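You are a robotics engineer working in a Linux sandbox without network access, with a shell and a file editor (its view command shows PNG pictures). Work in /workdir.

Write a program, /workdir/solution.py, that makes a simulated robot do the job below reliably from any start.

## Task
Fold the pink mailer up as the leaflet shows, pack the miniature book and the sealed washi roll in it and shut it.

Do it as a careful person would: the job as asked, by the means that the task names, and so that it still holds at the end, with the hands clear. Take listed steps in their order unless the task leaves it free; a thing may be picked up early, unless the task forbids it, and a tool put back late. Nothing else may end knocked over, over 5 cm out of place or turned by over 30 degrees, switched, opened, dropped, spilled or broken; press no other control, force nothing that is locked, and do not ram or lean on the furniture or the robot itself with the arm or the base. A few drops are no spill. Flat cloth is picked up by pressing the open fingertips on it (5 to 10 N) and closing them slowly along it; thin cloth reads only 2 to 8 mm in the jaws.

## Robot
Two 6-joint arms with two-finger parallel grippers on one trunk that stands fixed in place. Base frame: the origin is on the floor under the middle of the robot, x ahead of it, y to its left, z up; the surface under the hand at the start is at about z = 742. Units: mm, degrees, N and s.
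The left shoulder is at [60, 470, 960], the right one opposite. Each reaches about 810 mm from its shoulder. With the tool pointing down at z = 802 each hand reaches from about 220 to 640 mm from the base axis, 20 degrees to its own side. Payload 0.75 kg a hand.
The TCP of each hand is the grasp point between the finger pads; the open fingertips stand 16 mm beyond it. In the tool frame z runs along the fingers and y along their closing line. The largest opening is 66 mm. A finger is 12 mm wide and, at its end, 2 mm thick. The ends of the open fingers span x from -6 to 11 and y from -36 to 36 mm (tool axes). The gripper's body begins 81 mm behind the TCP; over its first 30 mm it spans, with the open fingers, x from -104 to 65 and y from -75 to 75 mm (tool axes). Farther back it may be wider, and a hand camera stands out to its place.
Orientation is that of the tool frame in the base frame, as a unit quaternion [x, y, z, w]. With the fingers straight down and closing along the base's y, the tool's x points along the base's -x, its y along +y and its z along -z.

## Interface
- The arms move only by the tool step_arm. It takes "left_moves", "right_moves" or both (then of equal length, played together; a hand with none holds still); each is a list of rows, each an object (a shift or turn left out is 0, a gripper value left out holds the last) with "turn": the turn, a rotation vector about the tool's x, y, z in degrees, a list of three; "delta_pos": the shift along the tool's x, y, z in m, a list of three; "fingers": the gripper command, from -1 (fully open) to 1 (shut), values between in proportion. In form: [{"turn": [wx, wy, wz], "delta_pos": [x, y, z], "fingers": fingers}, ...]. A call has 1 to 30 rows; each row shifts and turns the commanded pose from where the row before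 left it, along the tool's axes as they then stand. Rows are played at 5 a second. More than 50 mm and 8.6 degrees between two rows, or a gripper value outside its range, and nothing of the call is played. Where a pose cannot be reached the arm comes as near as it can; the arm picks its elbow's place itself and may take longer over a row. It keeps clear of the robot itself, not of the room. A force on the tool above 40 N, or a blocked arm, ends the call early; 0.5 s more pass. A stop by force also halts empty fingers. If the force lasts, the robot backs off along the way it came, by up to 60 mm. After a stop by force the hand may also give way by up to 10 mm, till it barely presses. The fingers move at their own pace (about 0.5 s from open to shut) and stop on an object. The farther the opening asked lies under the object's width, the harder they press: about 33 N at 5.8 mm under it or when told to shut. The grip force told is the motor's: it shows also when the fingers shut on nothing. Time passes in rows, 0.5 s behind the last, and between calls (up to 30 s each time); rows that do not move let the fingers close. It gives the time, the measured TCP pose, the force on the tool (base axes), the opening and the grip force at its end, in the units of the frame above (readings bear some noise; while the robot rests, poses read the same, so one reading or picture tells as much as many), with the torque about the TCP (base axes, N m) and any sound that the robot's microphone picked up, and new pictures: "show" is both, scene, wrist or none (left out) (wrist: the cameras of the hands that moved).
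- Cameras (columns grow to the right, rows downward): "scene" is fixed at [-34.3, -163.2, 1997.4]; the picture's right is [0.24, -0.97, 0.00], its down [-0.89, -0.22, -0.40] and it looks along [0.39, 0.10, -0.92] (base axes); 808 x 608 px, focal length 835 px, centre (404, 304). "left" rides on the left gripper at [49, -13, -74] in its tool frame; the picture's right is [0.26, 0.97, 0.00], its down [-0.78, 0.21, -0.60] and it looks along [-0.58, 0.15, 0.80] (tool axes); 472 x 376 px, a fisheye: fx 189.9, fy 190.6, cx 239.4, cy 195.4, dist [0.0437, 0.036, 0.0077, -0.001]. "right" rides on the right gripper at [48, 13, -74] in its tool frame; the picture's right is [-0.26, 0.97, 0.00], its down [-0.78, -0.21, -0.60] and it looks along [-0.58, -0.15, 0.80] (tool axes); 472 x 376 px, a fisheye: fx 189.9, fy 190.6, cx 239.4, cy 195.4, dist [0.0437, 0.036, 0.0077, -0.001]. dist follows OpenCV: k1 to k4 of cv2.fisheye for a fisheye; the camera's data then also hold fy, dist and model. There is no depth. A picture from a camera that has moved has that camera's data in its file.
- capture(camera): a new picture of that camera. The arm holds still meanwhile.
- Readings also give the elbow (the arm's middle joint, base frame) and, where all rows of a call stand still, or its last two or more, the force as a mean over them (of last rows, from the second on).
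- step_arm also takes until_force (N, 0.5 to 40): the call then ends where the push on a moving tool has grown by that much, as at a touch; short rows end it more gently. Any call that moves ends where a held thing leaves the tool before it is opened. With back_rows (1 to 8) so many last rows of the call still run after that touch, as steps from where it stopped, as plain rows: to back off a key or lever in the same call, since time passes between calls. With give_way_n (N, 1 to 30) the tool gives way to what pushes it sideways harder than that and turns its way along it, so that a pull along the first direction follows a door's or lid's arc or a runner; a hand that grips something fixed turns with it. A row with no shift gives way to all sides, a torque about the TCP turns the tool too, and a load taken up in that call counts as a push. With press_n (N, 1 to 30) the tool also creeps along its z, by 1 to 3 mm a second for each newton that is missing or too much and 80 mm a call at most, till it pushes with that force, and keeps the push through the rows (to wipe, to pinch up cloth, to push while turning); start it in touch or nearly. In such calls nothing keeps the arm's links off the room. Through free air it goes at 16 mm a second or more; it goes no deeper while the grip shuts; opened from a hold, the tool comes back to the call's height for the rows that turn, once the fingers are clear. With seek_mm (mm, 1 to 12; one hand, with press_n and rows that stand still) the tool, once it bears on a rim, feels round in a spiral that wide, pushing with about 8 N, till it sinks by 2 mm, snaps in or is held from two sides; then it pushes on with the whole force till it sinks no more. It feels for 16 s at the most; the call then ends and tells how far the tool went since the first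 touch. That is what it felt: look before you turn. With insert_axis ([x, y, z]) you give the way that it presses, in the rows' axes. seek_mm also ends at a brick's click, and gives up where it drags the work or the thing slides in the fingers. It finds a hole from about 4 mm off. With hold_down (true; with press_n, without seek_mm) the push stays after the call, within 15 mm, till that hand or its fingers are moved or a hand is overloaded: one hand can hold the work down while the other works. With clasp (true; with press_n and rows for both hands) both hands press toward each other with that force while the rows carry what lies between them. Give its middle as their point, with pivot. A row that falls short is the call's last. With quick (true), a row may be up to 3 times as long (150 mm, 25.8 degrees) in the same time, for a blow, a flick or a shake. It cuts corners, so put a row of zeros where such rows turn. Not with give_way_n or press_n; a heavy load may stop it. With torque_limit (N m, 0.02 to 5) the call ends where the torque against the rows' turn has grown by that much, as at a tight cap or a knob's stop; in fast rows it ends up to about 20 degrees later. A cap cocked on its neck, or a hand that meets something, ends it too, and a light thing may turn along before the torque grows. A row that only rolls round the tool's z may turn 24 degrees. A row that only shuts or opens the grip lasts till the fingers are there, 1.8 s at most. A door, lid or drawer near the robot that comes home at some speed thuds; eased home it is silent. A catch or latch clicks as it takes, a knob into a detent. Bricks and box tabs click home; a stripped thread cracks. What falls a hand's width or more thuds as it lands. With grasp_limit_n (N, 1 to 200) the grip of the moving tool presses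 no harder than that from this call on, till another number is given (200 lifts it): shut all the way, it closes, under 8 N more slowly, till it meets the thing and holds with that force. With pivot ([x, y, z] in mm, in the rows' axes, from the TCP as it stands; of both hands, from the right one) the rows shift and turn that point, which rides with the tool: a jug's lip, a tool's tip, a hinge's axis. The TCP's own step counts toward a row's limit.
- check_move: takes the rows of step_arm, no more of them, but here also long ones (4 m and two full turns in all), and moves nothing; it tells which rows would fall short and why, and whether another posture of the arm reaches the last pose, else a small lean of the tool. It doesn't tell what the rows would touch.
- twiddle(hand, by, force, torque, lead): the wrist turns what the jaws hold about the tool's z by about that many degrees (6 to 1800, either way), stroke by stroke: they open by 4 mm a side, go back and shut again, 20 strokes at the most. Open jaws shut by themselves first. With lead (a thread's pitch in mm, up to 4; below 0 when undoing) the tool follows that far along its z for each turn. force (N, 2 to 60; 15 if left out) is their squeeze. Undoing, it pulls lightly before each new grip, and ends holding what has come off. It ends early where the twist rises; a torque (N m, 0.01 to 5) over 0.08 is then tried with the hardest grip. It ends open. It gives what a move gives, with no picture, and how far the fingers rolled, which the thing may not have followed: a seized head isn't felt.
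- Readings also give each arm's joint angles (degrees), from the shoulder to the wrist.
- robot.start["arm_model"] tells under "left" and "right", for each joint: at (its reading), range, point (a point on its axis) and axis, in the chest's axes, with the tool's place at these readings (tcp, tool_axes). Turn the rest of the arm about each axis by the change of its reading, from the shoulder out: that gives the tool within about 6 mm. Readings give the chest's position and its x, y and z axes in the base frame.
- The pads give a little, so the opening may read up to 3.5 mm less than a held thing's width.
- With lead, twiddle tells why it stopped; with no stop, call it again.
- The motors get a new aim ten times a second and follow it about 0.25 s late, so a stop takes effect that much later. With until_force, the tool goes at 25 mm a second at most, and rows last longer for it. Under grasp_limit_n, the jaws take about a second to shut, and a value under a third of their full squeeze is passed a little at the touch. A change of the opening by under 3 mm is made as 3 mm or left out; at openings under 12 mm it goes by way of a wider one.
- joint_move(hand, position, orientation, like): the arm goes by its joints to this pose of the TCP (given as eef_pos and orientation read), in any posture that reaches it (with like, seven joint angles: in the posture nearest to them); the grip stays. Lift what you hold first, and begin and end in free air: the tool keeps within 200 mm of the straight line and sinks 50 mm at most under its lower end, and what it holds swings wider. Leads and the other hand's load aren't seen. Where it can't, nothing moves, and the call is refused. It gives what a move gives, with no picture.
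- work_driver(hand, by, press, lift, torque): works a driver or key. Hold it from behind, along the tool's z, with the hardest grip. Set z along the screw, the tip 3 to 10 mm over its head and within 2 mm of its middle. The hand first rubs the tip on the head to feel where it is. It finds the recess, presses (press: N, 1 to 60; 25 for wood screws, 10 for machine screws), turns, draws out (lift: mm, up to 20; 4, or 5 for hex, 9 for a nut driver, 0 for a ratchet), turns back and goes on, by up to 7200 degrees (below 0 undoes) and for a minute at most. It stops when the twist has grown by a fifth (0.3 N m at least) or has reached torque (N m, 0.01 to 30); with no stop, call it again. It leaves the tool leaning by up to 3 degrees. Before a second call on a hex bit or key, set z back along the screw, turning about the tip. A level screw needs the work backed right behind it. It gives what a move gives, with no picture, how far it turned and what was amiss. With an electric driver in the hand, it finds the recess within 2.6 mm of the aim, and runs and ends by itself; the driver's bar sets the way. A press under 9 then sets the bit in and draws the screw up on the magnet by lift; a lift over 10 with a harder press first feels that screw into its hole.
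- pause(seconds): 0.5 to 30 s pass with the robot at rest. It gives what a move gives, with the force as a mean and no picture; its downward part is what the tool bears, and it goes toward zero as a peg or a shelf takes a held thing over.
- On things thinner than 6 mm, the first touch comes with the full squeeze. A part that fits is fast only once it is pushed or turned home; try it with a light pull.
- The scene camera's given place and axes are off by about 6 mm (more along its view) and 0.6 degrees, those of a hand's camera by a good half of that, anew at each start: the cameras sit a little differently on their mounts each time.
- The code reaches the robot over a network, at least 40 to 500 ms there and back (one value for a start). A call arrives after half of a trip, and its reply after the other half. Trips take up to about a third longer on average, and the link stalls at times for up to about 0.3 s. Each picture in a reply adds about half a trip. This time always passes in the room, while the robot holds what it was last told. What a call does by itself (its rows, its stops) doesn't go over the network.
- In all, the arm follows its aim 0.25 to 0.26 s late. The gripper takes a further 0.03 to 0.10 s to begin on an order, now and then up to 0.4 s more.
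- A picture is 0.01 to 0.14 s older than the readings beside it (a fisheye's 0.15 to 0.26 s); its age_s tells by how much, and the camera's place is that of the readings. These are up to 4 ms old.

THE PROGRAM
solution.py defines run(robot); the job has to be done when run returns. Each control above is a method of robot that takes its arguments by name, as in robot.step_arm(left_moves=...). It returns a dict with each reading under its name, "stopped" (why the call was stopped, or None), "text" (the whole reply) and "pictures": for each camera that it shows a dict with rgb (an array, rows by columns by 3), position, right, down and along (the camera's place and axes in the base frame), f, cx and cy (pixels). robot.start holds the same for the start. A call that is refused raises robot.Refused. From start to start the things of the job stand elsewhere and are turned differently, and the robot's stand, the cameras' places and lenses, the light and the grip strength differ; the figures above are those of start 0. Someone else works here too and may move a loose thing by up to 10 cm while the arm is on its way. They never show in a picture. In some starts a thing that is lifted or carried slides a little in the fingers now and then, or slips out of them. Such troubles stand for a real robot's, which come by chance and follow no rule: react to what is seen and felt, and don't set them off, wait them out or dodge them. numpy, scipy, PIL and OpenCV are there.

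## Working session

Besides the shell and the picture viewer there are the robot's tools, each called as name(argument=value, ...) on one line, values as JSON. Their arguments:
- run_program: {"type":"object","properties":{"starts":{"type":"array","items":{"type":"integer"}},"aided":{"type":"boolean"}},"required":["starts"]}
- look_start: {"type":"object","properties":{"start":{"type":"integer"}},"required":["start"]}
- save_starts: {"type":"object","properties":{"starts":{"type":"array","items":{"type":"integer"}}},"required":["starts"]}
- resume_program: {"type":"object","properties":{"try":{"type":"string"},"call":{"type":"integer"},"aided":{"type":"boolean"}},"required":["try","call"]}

Start 0 reads:
clock: 0.0
left_eef_pos: [319.2, 151.4, 1012.4]
left_orientation: [0.002, 1.0, 0.006, -0.005]
left_ft_force: [-0.4, -0.1, 0.3]
left_torque: [-0.01, 0.02, 0.03]
left_opening: 65.9
left_grip_force: 0.0
left_joint angles: [50.9, 11.0, 0.0, 84.9, 0.0, 85.0, 50.6]
left_elbow: [132.9, 380.1, 1242.8]
right_eef_pos: [364.9, -201.9, 1026.1]
right_orientation: [-0.002, 1.0, -0.005, -0.006]
right_ft_force: [-0.1, 0.1, 0.8]
right_torque: [0.02, -0.03, -0.02]
right_opening: 65.9
right_grip_force: 0.1
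right_joint angles: [41.3, 9.9, 0.0, 83.8, 0.1, 87.3, 41.1]
right_elbow: [142.9, -397.0, 1245.2]
chest position: [0.1, 0.0, 960.0]
chest axes: [[1.0, 0.0, 0.0], [0.0, 1.0, 0.0], [0.0, 0.0, 1.0]]
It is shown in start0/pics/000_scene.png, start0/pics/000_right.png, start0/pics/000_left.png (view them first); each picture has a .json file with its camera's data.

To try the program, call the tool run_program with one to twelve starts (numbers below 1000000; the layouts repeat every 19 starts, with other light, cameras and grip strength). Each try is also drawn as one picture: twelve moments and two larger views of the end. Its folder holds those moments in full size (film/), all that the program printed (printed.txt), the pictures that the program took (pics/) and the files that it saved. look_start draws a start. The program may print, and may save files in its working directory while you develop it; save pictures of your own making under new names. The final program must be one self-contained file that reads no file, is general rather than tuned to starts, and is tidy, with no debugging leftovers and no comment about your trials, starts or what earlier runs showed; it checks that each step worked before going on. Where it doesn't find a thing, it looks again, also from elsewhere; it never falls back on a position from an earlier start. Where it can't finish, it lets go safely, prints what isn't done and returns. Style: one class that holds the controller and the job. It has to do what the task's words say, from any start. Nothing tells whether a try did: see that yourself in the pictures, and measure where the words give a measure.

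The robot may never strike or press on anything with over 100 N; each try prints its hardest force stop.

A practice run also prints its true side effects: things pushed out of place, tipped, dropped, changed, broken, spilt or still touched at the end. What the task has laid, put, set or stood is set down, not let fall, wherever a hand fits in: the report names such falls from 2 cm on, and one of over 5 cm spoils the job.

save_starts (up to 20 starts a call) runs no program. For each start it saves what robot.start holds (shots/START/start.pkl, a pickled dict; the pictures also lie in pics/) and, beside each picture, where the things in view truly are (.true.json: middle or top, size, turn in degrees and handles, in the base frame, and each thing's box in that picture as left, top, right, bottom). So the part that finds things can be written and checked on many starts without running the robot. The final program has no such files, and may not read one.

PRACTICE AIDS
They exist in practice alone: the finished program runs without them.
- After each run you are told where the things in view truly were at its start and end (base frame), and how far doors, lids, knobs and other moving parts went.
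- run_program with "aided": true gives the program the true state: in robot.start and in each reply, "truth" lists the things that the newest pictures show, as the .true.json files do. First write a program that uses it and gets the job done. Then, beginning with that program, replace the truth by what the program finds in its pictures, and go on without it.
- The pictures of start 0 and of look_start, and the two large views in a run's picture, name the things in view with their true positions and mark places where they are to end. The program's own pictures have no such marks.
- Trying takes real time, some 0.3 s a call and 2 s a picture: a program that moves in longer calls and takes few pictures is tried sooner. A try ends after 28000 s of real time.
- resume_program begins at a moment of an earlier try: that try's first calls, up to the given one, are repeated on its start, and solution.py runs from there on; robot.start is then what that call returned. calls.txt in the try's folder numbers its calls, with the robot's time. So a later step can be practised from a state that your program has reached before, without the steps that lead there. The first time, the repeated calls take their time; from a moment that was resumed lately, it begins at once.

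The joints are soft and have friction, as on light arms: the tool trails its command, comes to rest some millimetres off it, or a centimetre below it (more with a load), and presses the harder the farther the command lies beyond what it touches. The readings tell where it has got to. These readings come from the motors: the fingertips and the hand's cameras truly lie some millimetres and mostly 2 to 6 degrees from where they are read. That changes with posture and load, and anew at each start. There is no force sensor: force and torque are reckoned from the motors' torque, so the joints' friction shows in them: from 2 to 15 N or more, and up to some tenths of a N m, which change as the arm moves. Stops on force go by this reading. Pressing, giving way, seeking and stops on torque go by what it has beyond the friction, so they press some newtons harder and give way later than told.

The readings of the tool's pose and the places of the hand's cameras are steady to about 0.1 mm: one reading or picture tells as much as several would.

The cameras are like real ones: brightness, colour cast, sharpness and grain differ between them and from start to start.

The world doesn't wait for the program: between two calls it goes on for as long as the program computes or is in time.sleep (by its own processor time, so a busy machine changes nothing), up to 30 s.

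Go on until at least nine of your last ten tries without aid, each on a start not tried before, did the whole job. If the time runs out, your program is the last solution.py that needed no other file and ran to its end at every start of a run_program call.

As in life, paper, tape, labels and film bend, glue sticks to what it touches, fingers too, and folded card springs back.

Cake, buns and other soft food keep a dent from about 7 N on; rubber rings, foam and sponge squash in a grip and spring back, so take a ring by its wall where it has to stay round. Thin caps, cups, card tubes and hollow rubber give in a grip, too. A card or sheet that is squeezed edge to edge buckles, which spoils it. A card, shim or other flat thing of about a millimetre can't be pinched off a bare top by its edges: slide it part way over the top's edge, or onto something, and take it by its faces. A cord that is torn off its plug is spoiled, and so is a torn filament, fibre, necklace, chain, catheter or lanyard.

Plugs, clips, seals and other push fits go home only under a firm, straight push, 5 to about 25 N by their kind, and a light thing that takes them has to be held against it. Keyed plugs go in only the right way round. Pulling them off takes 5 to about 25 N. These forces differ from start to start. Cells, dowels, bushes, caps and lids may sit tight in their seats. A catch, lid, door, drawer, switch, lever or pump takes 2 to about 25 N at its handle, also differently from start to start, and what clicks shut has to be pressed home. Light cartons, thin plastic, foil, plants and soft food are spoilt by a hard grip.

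```bash
cd /workdir; ls -laR . | head -50; cat start0/pics/*.json; nproc; free -g; python3 -c "import cv2,scipy,numpy;print(cv2.__version__,scipy.__version__,numpy.__version__)"
```

```text
.:
total 16
drwxr-xr-x  4 agent agent 4096 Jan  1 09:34 .
drwxr-xr-x 22 root  root  4096 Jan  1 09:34 ..
drwxr-xr-x  2 agent agent 4096 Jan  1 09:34 pics
drwxr-xr-x  3 agent agent 4096 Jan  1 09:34 start0

./pics:
total 8
drwxr-xr-x 2 agent agent 4096 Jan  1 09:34 .
drwxr-xr-x 4 agent agent 4096 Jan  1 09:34 ..

./start0:
total 12
drwxr-xr-x 3 agent agent 4096 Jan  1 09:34 .
drwxr-xr-x 4 agent agent 4096 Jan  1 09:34 ..
drwxr-xr-x 2 agent agent 4096 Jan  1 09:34 pics

./start0/pics:
total 1284
drwxr-xr-x 2 agent agent   4096 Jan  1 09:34 .
drwxr-xr-x 3 agent agent   4096 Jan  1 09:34 ..
-rw-r--r-- 1 agent agent    268 Jan  1  1970 000_left.json
-rw-r--r-- 1 agent agent 268568 Jan  1  1970 000_left.png
-rw-r--r-- 1 agent agent    273 Jan  1  1970 000_right.json
-rw-r--r-- 1 agent agent 280979 Jan  1  1970 000_right.png
-rw-r--r-- 1 agent agent    196 Jan  1  1970 000_scene.json
-rw-r--r-- 1 agent agent 741183 Jan  1  1970 000_scene.png
{"position": [272.0, 136.8, 1086.9], "right": [-0.2518, 0.9677, 0.0143], "down": [0.7827, 0.195, 0.591], "along": [0.5692, 0.1601, -0.8065], "f": 189.9, "cx": 239.4, "cy": 195.4, "fy": 190.6, "dist": [0.0437, 0.036, 0.0077, -0.001], "model": "fisheye", "age_s": 0.221}{"position": [316.9, -188.0, 1100.8], "right": [0.2531, 0.9673, -0.0142], "down": [0.7838, -0.1965, 0.5891], "along": [0.5671, -0.1602, -0.8079], "f": 189.9, "cx": 239.4, "cy": 195.4, "fy": 190.6, "dist": [0.0437, 0.036, 0.0077, -0.001], "model": "fisheye", "age_s": 0.204}{"position": [-34.3, -163.2, 1997.4], "right": [0.2427, -0.9701, 0.0], "down": [-0.8885, -0.2223, -0.4015], "along": [0.3895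, 0.0975, -0.9159], "f": 835.2, "cx": 404.0, "cy": 304.0, "age_s": 0.03}2
               total        used        free      shared  buff/cache   available
Mem:               3           0           3           0           0           3
Swap:              0           0           0
4.12.0 1.16.1 2.3.5
```

View /workdir/start0/pics/000_scene.png

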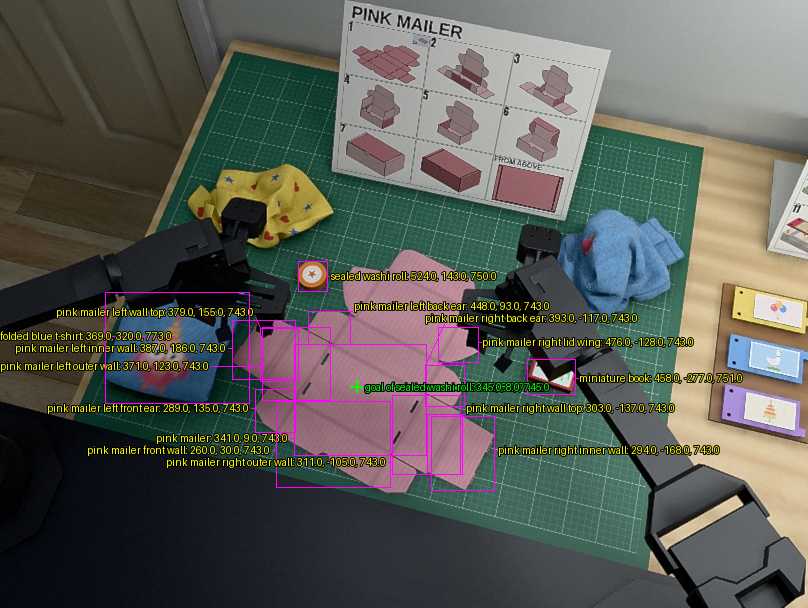

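View /workdir/start0/pics/000_left.png

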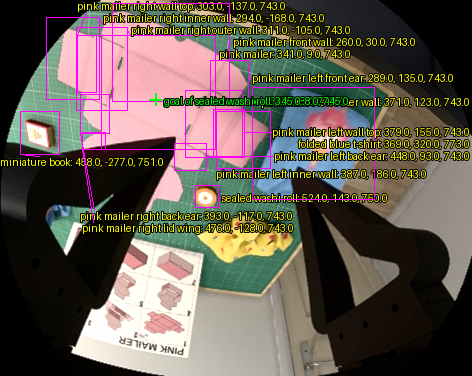

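View /workdir/start0/pics/000_right.png

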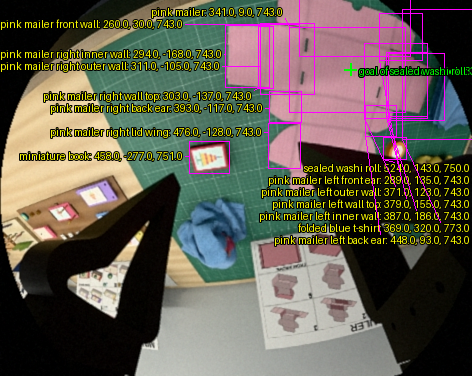

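save_starts(starts=[0,1,2,3,4,5,6,7,8,9,10,11,12,13,14,15,16,17,18])

```text
shots/0: start.pkl, pics/000_scene.true.json, pics/000_right.true.json, pics/000_left.true.json
shots/1: start.pkl, pics/000_scene.true.json, pics/000_right.true.json, pics/000_left.true.json
shots/2: start.pkl, pics/000_scene.true.json, pics/000_right.true.json, pics/000_left.true.json
shots/3: start.pkl, pics/000_scene.true.json, pics/000_right.true.json, pics/000_left.true.json
shots/4: start.pkl, pics/000_scene.true.json, pics/000_right.true.json, pics/000_left.true.json
shots/5: start.pkl, pics/000_scene.true.json, pics/000_right.true.json, pics/000_left.true.json
shots/6: start.pkl, pics/000_scene.true.json, pics/000_right.true.json, pics/000_left.true.json
shots/7: start.pkl, pics/000_scene.true.json, pics/000_right.true.json, pics/000_left.true.json
shots/8: start.pkl, pics/000_scene.true.json, pics/000_right.true.json, pics/000_left.true.json
shots/9: start.pkl, pics/000_scene.true.json, pics/000_right.true.json, pics/000_left.true.json
shots/10: start.pkl, pics/000_scene.true.json, pics/000_right.true.json, pics/000_left.true.json
shots/11: start.pkl, pics/000_scene.true.json, pics/000_right.true.json, pics/000_left.true.json
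shots/12: start.pkl, pics/000_scene.true.json, pics/000_right.true.json, pics/000_left.true.json
shots/13: start.pkl, pics/000_scene.true.json, pics/000_right.true.json, pics/000_left.true.json
shots/14: start.pkl, pics/000_scene.true.json, pics/000_right.true.json, pics/000_left.true.json
shots/15: start.pkl, pics/000_scene.true.json, pics/000_right.true.json, pics/000_left.true.json
shots/16: start.pkl, pics/000_scene.true.json, pics/000_right.true.json, pics/000_left.true.json
shots/17: start.pkl, pics/000_scene.true.json, pics/000_right.true.json, pics/000_left.true.json
shots/18: start.pkl, pics/000_scene.true.json, pics/000_right.true.json, pics/000_left.true.json
```

```bash
cd /workdir; ls -R shots/0; cat shots/0/pics/000_scene.true.json; python3 -c "
import pickle
d=pickle.load(open('shots/0/start.pkl','rb'))
for k,v in d.items():
    if k=='pictures':
        for c,p in v.items(): print(c,{a:(b if a!='rgb' else b.shape) for a,b in p.items()})
    else: print(k,v)
"
```

```text
shots/0:
pics
start.pkl

shots/0/pics:
000_left.json
000_left.png
000_left.true.json
000_right.json
000_right.png
000_right.true.json
000_scene.json
000_scene.png
000_scene.true.json
{"time_s": 0.0, "things": [{"name": "pink mailer", "centre": [341.0, 9.0, 743.0], "size": [176.0, 108.0, 3.0], "yaw": -105.0, "tilt": 0, "foot_top_z": [742.0, 745.0], "box": [294, 344, 426, 455]}, {"name": "miniature book", "centre": [458.0, -277.0, 751.0], "size": [52.0, 70.0, 18.0], "yaw": -5.0, "tilt": 0, "foot_top_z": [742.0, 760.0], "box": [527, 359, 575, 394]}, {"name": "pink mailer inside", "top": [345.0, 8.0, 745.0], "size": [132.0, 81.0], "yaw": -105.0}, {"name": "sealed washi roll", "centre": [524.0, 143.0, 750.0], "size": [48.0, 48.0, 16.0], "yaw": -107.0, "tilt": 0, "foot_top_z": [742.0, 758.0],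 "box": [298, 261, 327, 291]}, {"name": "pink mailer left front ear", "centre": [289.0, 135.0, 743.0], "handles": [[297.0, 152.0, 743.0]], "moves": "turns", "axis": [0.97, -0.25, 0.0], "pivot": [281.0, 113.0, 743.0], "now": -0.0, "shut_open": [90.0, 0.0], "box": [255, 389, 295, 432]}, {"name": "pink mailer left outer wall", "centre": [371.0, 123.0, 743.0], "moves": "turns", "axis": [0.97, -0.25, 0.0], "pivot": [363.0, 95.0, 743.0], "now": -0.0, "shut_open": [90.0, 0.0], "box": [262, 327, 330, 400]}, {"name": "pink mailer left wall top", "centre": [379.0, 155.0, 743.0], "moves": "turns", "axis": [0.97, -0.25, 0.0], "pivot": [378.0, 152.0, 743.0], "now": 0.0, "shut_open": [90.0, 0.0], "box": [260, 328, 298, 381]}, {"name": "pink mailer left inner wall", "centre": [387.0, 186.0, 743.0], "handles": [[393.0, 207.0, 743.0]], "moves": "turns", "axis": [0.97, -0.25, 0.0], "pivot": [380.0, 158.0, 743.0], "now": 0.0, "shut_open": [90.0, 0.0], "box": [232, 320, 295, 379]}, {"name": "pink mailer right inner wall", "centre": [294.0, -168.0, 743.0], "handles": [[289.0, -188.0, 743.0]], "moves": "turns", "axis": [-0.97, 0.25, 0.0], "pivot": [302.0, -140.0, 743.0], "now": 0.0, "shut_open": [90.0, 0.0], "box": [431, 416, 494, 490]}, {"name": "pink mailer right wall top", "centre": [303.0, -137.0, 743.0], "moves": "turns", "axis": [-0.97, 0.25, 0.0], "pivot": [304.0, -133.0, 743.0], "now": 0.0, "shut_open": [90.0, 0.0], "box": [427, 414, 462, 474]}, {"name": "pink mailer right back ear", "centre": [393.0, -117.0, 743.0], "handles": [[384.0, -133.0, 743.0]], "moves": "turns", "axis": [-0.97, 0.25, 0.0], "pivot": [401.0, -94.0, 743.0], "now": 0.0, "shut_open": [90.0, 0.0], "box": [425, 365, 464, 406]}, {"name": "folded blue t-shirt", "centre": [369.0, 320.0, 773.0], "size": [189.0, 229.0, 21.0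], "yaw": -89.0, "tilt": 0, "foot_top_z": [763.0, 784.0], "box": [105, 292, 249, 403]}, {"name": "pink mailer front wall", "centre": [260.0, 30.0, 743.0], "moves": "turns", "axis": [0.25, 0.97, 0.0], "pivot": [289.0, 23.0, 743.0], "now": 0.0, "shut_open": [90.0, 0.0], "box": [276, 401, 390, 487]}, {"name": "pink mailer right outer wall", "centre": [311.0, -105.0, 743.0], "moves": "turns", "axis": [-0.97, 0.25, 0.0], "pivot": [319.0, -76.0, 743.0], "now": -0.0, "shut_open": [90.0, 0.0], "box": [392, 395, 460, 474]}, {"name": "pink mailer left back ear", "centre": [448.0, 93.0, 743.0], "handles": [[449.0, 112.0, 743.0]], "moves": "turns", "axis": [0.97, -0.25, 0.0], "pivot": [444.0, 70.0, 743.0], "now": 0.0, "shut_open": [90.0, 0.0], "box": [308, 311, 350, 344]}, {"name": "pink mailer right lid wing", "centre": [476.0, -128.0, 743.0], "handles": [[482.0, -151.0, 743.0]], "moves": "turns", "axis": [-0.97, 0.25, 0.0], "pivot": [480.0, -107.0, 743.0], "now": 0.0, "shut_open": [90.0, 0.0], "box": [438, 327, 478, 362]}]}stopped None
text clock: 0.0
left_eef_pos: [319.2, 151.4, 1012.4]
left_orientation: [0.002, 1.0, 0.006, -0.005]
left_ft_force: [-0.4, -0.1, 0.3]
left_torque: [-0.01, 0.02, 0.03]
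left_opening: 65.9
left_grip_force: 0.0
left_joint angles: [50.9, 11.0, 0.0, 84.9, 0.0, 85.0, 50.6]
left_elbow: [132.9, 380.1, 1242.8]
right_eef_pos: [364.9, -201.9, 1026.1]
right_orientation: [-0.002, 1.0, -0.005, -0.006]
right_ft_force: [-0.1, 0.1, 0.8]
right_torque: [0.02, -0.03, -0.02]
right_opening: 65.9
right_grip_force: 0.1
right_joint angles: [41.3, 9.9, 0.0, 83.8, 0.1, 87.3, 41.1]
right_elbow: [142.9, -397.0, 1245.2]
chest position: [0.1, 0.0, 960.0]
chest axes: [[1.0, 0.0, 0.0], [0.0, 1.0, 0.0], [0.0, 0.0, 1.0]]
clock 0.0
left_eef_pos [319.2, 151.4, 1012.4]
left_orientation [0.002, 1.0, 0.006, -0.005]
left_ft_force [-0.4, -0.1, 0.3]
left_torque [-0.01, 0.02, 0.03]
left_opening 65.9
left_grip_force 0.0
left_joint angles [50.9, 11.0, 0.0, 84.9, 0.0, 85.0, 50.6]
left_elbow [132.9, 380.1, 1242.8]
right_eef_pos [364.9, -201.9, 1026.1]
right_orientation [-0.002, 1.0, -0.005, -0.006]
right_ft_force [-0.1, 0.1, 0.8]
right_torque [0.02, -0.03, -0.02]
right_opening 65.9
right_grip_force 0.1
right_joint angles [41.3, 9.9, 0.0, 83.8, 0.1, 87.3, 41.1]
right_elbow [142.9, -397.0, 1245.2]
chest position [0.1, 0.0, 960.0]
chest axes [[1.0, 0.0, 0.0], [0.0, 1.0, 0.0], [0.0, 0.0, 1.0]]
scene {'position': array([ -34.3, -163.2, 1997.4]), 'right': array([ 0.2427, -0.9701,  0.    ]), 'down': array([-0.8885, -0.2223, -0.4015]), 'along': array([ 0.3895,  0.0975, -0.9159]), 'f': 835.2, 'cx': 404.0, 'cy': 304.0, 'age_s': 0.03, 'rgb': (608, 808, 3)}
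right {'position': array([ 316.9, -188. , 1100.8]), 'right': array([ 0.2531,  0.9673, -0.0142]), 'down': array([ 0.7838, -0.1965,  0.5891]), 'along': array([ 0.5671, -0.1602, -0.8079]), 'f': 189.9, 'cx': 239.4, 'cy': 195.4, 'fy': 190.6, 'dist': array([ 0.0437,  0.036 ,  0.0077, -0.001 ]), 'model': 'fisheye', 'age_s': 0.204, 'rgb': (376, 472, 3)}
left {'position': array([ 272. ,  136.8, 1086.9]), 'right': array([-0.2518,  0.9677,  0.0143]), 'down': array([0.7827, 0.195 , 0.591 ]), 'along': array([ 0.5692,  0.1601, -0.8065]), 'f': 189.9, 'cx': 239.4, 'cy': 195.4, 'fy': 190.6, 'dist': array([ 0.0437,  0.036 ,  0.0077, -0.001 ]), 'model': 'fisheye', 'age_s': 0.221, 'rgb': (376, 472, 3)}
arm_model {'left': {'at': [50.87, 10.99, 0.0, 84.95, 0.04, 85.04, 50.62], 'range': [[-175.0, 175.0], [-104.0, 70.0], [0.0, 0.0], [2.0, 178.0], [-175.0, 175.0], [-105.0, 126.0], [-175.0, 175.0]], 'point': [[60.0, 470.0, -48.0], [60.0, 470.0, 0.0], [60.0, 470.0, 0.0], [133.0, 380.3, 283.2], [258.5, 226.0, 262.5], [321.3, 148.8, 252.1], [320.1, 150.2, 147.4]], 'axis': [[0.0, 0.0, -1.0], [0.7757, 0.6311, 0.0], [0.0, 0.0, 0.0], [0.7757, 0.6311, 0.0], [-0.6277, 0.7715, 0.1034], [0.7757, 0.6312, -0.0007], [0.0113, -0.0128, 0.9999]], 'slides': [False, False, False, False, False, False, False], 'tcp': [319.1, 151.4, 52.4], 'tool_axes': [[-0.9999, 0.0034, 0.0106], [0.0035, 0.9999, 0.0128], [-0.0105, 0.0128, -0.9999]]}, 'right': {'at': [41.32, 9.86, 0.0, 83.81, 0.06, 87.33, 41.06], 'range': [[-175.0, 175.0], [-104.0, 70.0], [0.0, 0.0], [2.0, 178.0], [-175.0, 175.0], [-105.0, 126.0], [-175.0, 175.0]], 'point': [[60.0, -470.0, -48.1], [60.0, -470.0, 0.0], [60.0, -470.0, 0.0], [142.7, -397.3, 285.4], [292.5, -265.5, 272.6], [367.5, -199.7, 266.2], [366.0, -200.8, 161.4]], 'axis': [[0.0, 0.0, 1.0], [-0.6603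, 0.751, 0.0], [0.0, 0.0, 0.0], [-0.6603, 0.751, 0.0], [0.7495, 0.6589, -0.064], [-0.6602, 0.7511, 0.0011], [-0.0138, -0.0107, -0.9998]], 'slides': [False, False, False, False, False, False, False], 'tcp': [364.8, -201.8, 66.4], 'tool_axes': [[-0.9999, -0.0036, 0.013], [-0.0038, 0.9999, -0.0107], [-0.013, -0.0107, -0.9999]]}}
```

View /workdir/shots/0/pics/000_scene.png

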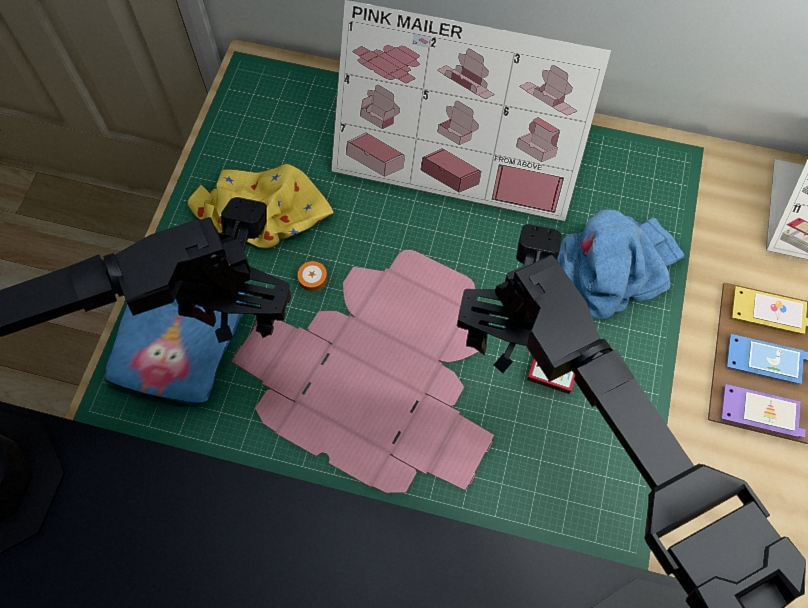

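```bash
cd /workdir; mkdir -p tmp; python3 -c "
import cv2,numpy as np
im=cv2.imread('shots/0/pics/000_scene.png')
cv2.imwrite('tmp/leaf.png',cv2.resize(im[0:230,320:620],None,fx=5,fy=5,interpolation=cv2.INTER_CUBIC))
cv2.imwrite('tmp/blank.png',cv2.resize(im[235:510,220:520],None,fx=4,fy=4,interpolation=cv2.INTER_CUBIC))
ims=[cv2.resize(cv2.imread(f'shots/{i}/pics/000_scene.png'),None,fx=.75,fy=.75,interpolation=cv2.INTER_AREA) for i in range(19)]
ims.append(ims[0]*0)
for i,m in enumerate(ims): cv2.putText(m,str(i),(5,25),0,1,(0,255,255),2)
cv2.imwrite('tmp/all1.png',np.vstack([np.hstack(ims[r*3+1:r*3+4]) for r in range(3)]))
cv2.imwrite('tmp/all2.png',np.vstack([np.hstack(ims[r*3+10:r*3+13]) for r in range(3)]))
import json
for i in range(19):
    th={}
    for c in ['scene','left','right']:
        for t in json.load(open(f'shots/{i}/pics/000_{c}.true.json'))['things']: th[t['name']]=t
    print(i,[(n,t['centre'],t['size'],t['yaw']) for n,t in th.items() if 'size' in t and 'centre' in t])
"
```

```text
0 [('pink mailer', [341.0, 9.0, 743.0], [176.0, 108.0, 3.0], -105.0), ('miniature book', [458.0, -277.0, 751.0], [52.0, 70.0, 18.0], -5.0), ('sealed washi roll', [524.0, 143.0, 750.0], [48.0, 48.0, 16.0], -107.0), ('folded blue t-shirt', [369.0, 320.0, 773.0], [189.0, 229.0, 21.0], -89.0)]
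1 [('pink mailer', [318.0, 32.0, 743.0], [176.0, 108.0, 3.0], -83.0), ('miniature book', [523.0, -151.0, 751.0], [52.0, 70.0, 18.0], 172.0), ('sealed washi roll', [498.0, 223.0, 750.0], [48.0, 48.0, 16.0], -109.0)]
2 [('pink mailer', [308.0, -104.0, 743.0], [176.0, 108.0, 3.0], -69.0), ('miniature book', [392.0, -404.0, 751.0], [52.0, 70.0, 18.0], 53.0), ('sealed washi roll', [551.0, 99.0, 750.0], [48.0, 48.0, 16.0], -120.0)]
3 [('pink mailer', [300.0, -2.0, 743.0], [176.0, 108.0, 3.0], -72.0), ('miniature book', [436.0, -261.0, 751.0], [52.0, 70.0, 18.0], 31.0), ('sealed washi roll', [512.0, 220.0, 750.0], [48.0, 48.0, 16.0], -93.0)]
4 [('pink mailer', [354.0, -84.0, 743.0], [176.0, 108.0, 3.0], -75.0), ('miniature book', [502.0, -374.0, 751.0], [52.0, 70.0, 18.0], 37.0), ('sealed washi roll', [589.0, 106.0, 750.0], [48.0, 48.0, 16.0], -93.0), ('folded blue t-shirt', [429.0, 274.0, 752.0], [189.0, 229.0, 21.0], -91.0), ('purple album page', [524.0, -655.0, 756.0], [126.0, 58.0, 6.0], -90.0)]
5 [('pink mailer', [287.0, -44.0, 743.0], [176.0, 108.0, 3.0], -85.0), ('miniature book', [470.0, -245.0, 751.0], [52.0, 70.0, 18.0], 165.0), ('sealed washi roll', [549.0, 131.0, 750.0], [48.0, 48.0, 16.0], -99.0), ('folded blue t-shirt', [369.0, 320.0, 773.0], [189.0, 229.0, 21.0], -89.0)]
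6 [('pink mailer', [357.0, 0.0, 743.0], [176.0, 108.0, 3.0], -81.0), ('miniature book', [522.0, -271.0, 751.0], [52.0, 70.0, 18.0], -89.0), ('sealed washi roll', [586.0, 165.0, 750.0], [48.0, 48.0, 16.0], -85.0)]
7 [('pink mailer', [378.0, 73.0, 743.0], [176.0, 108.0, 3.0], -107.0), ('miniature book', [508.0, -198.0, 751.0], [52.0, 70.0, 18.0], 30.0), ('sealed washi roll', [584.0, 242.0, 750.0], [48.0, 48.0, 16.0], -70.0)]
8 [('pink mailer', [314.0, 68.0, 743.0], [176.0, 108.0, 3.0], -108.0), ('miniature book', [513.0, -156.0, 751.0], [52.0, 70.0, 18.0], -145.0), ('sealed washi roll', [479.0, 252.0, 750.0], [48.0, 48.0, 16.0], -115.0), ('spacer strip', [612.0, -650.0, 755.0], [20.0, 58.0, 4.0], -90.0), ('purple album page', [474.0, -505.0, 756.0], [126.0, 58.0, 6.0], -90.0), ('blue album page', [562.0, -505.0, 756.0], [126.0, 58.0, 6.0], -90.0), ('folded blue t-shirt', [379.0, 425.0, 752.0], [189.0, 229.0, 21.0], -91.0), ('yellow album page', [650.0, -505.0, 756.0], [126.0, 58.0, 6.0], -90.0)]
9 [('pink mailer', [368.0, 77.0, 743.0], [176.0, 108.0, 3.0], -102.0), ('miniature book', [433.0, -163.0, 751.0], [52.0, 70.0, 18.0], -29.0), ('sealed washi roll', [521.0, 274.0, 750.0], [48.0, 48.0, 16.0], -79.0), ('folded blue t-shirt', [379.0, 475.0, 752.0], [189.0, 229.0, 21.0], -91.0)]
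10 [('pink mailer', [316.0, 61.0, 743.0], [176.0, 108.0, 3.0], -92.0), ('miniature book', [476.0, -193.0, 751.0], [52.0, 70.0, 18.0], 166.0), ('sealed washi roll', [553.0, 236.0, 750.0], [48.0, 48.0, 16.0], -68.0), ('folded blue t-shirt', [379.0, 424.0, 752.0], [189.0, 229.0, 21.0], -91.0)]
11 [('pink mailer', [360.0, -45.0, 743.0], [176.0, 108.0, 3.0], -109.0), ('miniature book', [476.0, -302.0, 751.0], [52.0, 70.0, 18.0], 159.0), ('sealed washi roll', [563.0, 112.0, 750.0], [48.0, 48.0, 16.0], -103.0)]
12 [('pink mailer', [324.0, -107.0, 743.0], [176.0, 108.0, 3.0], -77.0), ('miniature book', [442.0, -346.0, 751.0], [52.0, 70.0, 18.0], 25.0), ('sealed washi roll', [535.0, 88.0, 750.0], [48.0, 48.0, 16.0], -61.0), ('folded blue t-shirt', [369.0, 270.0, 773.0], [189.0, 229.0, 21.0], -89.0)]
13 [('pink mailer', [345.0, -8.0, 743.0], [176.0, 108.0, 3.0], -97.0), ('miniature book', [524.0, -312.0, 751.0], [52.0, 70.0, 18.0], -14.0), ('sealed washi roll', [512.0, 159.0, 750.0], [48.0, 48.0, 16.0], -100.0), ('folded blue t-shirt', [369.0, 320.0, 773.0], [189.0, 229.0, 21.0], -89.0)]
14 [('pink mailer', [336.0, 109.0, 743.0], [176.0, 108.0, 3.0], -108.0), ('miniature book', [468.0, -152.0, 751.0], [52.0, 70.0, 18.0], 114.0), ('sealed washi roll', [546.0, 258.0, 750.0], [48.0, 48.0, 16.0], -86.0), ('folded blue t-shirt', [379.0, 424.0, 752.0], [189.0, 229.0, 21.0], -91.0)]
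15 [('pink mailer', [325.0, 6.0, 743.0], [176.0, 108.0, 3.0], -105.0), ('miniature book', [511.0, -215.0, 751.0], [52.0, 70.0, 18.0], -108.0), ('sealed washi roll', [535.0, 164.0, 750.0], [48.0, 48.0, 16.0], -69.0)]
16 [('pink mailer', [285.0, -51.0, 743.0], [176.0, 108.0, 3.0], -90.0), ('miniature book', [503.0, -255.0, 751.0], [52.0, 70.0, 18.0], -17.0), ('sealed washi roll', [479.0, 155.0, 750.0], [48.0, 48.0, 16.0], -80.0)]
17 [('pink mailer', [301.0, 24.0, 743.0], [176.0, 108.0, 3.0], -102.0), ('miniature book', [428.0, -258.0, 751.0], [52.0, 70.0, 18.0], 142.0), ('sealed washi roll', [550.0, 189.0, 750.0], [48.0, 48.0, 16.0], -94.0)]
18 [('pink mailer', [310.0, -105.0, 743.0], [176.0, 108.0, 3.0], -67.0), ('miniature book', [481.0, -353.0, 751.0], [52.0, 70.0, 18.0], -67.0), ('sealed washi roll', [542.0, 108.0, 750.0], [48.0, 48.0, 16.0], -106.0)]
```

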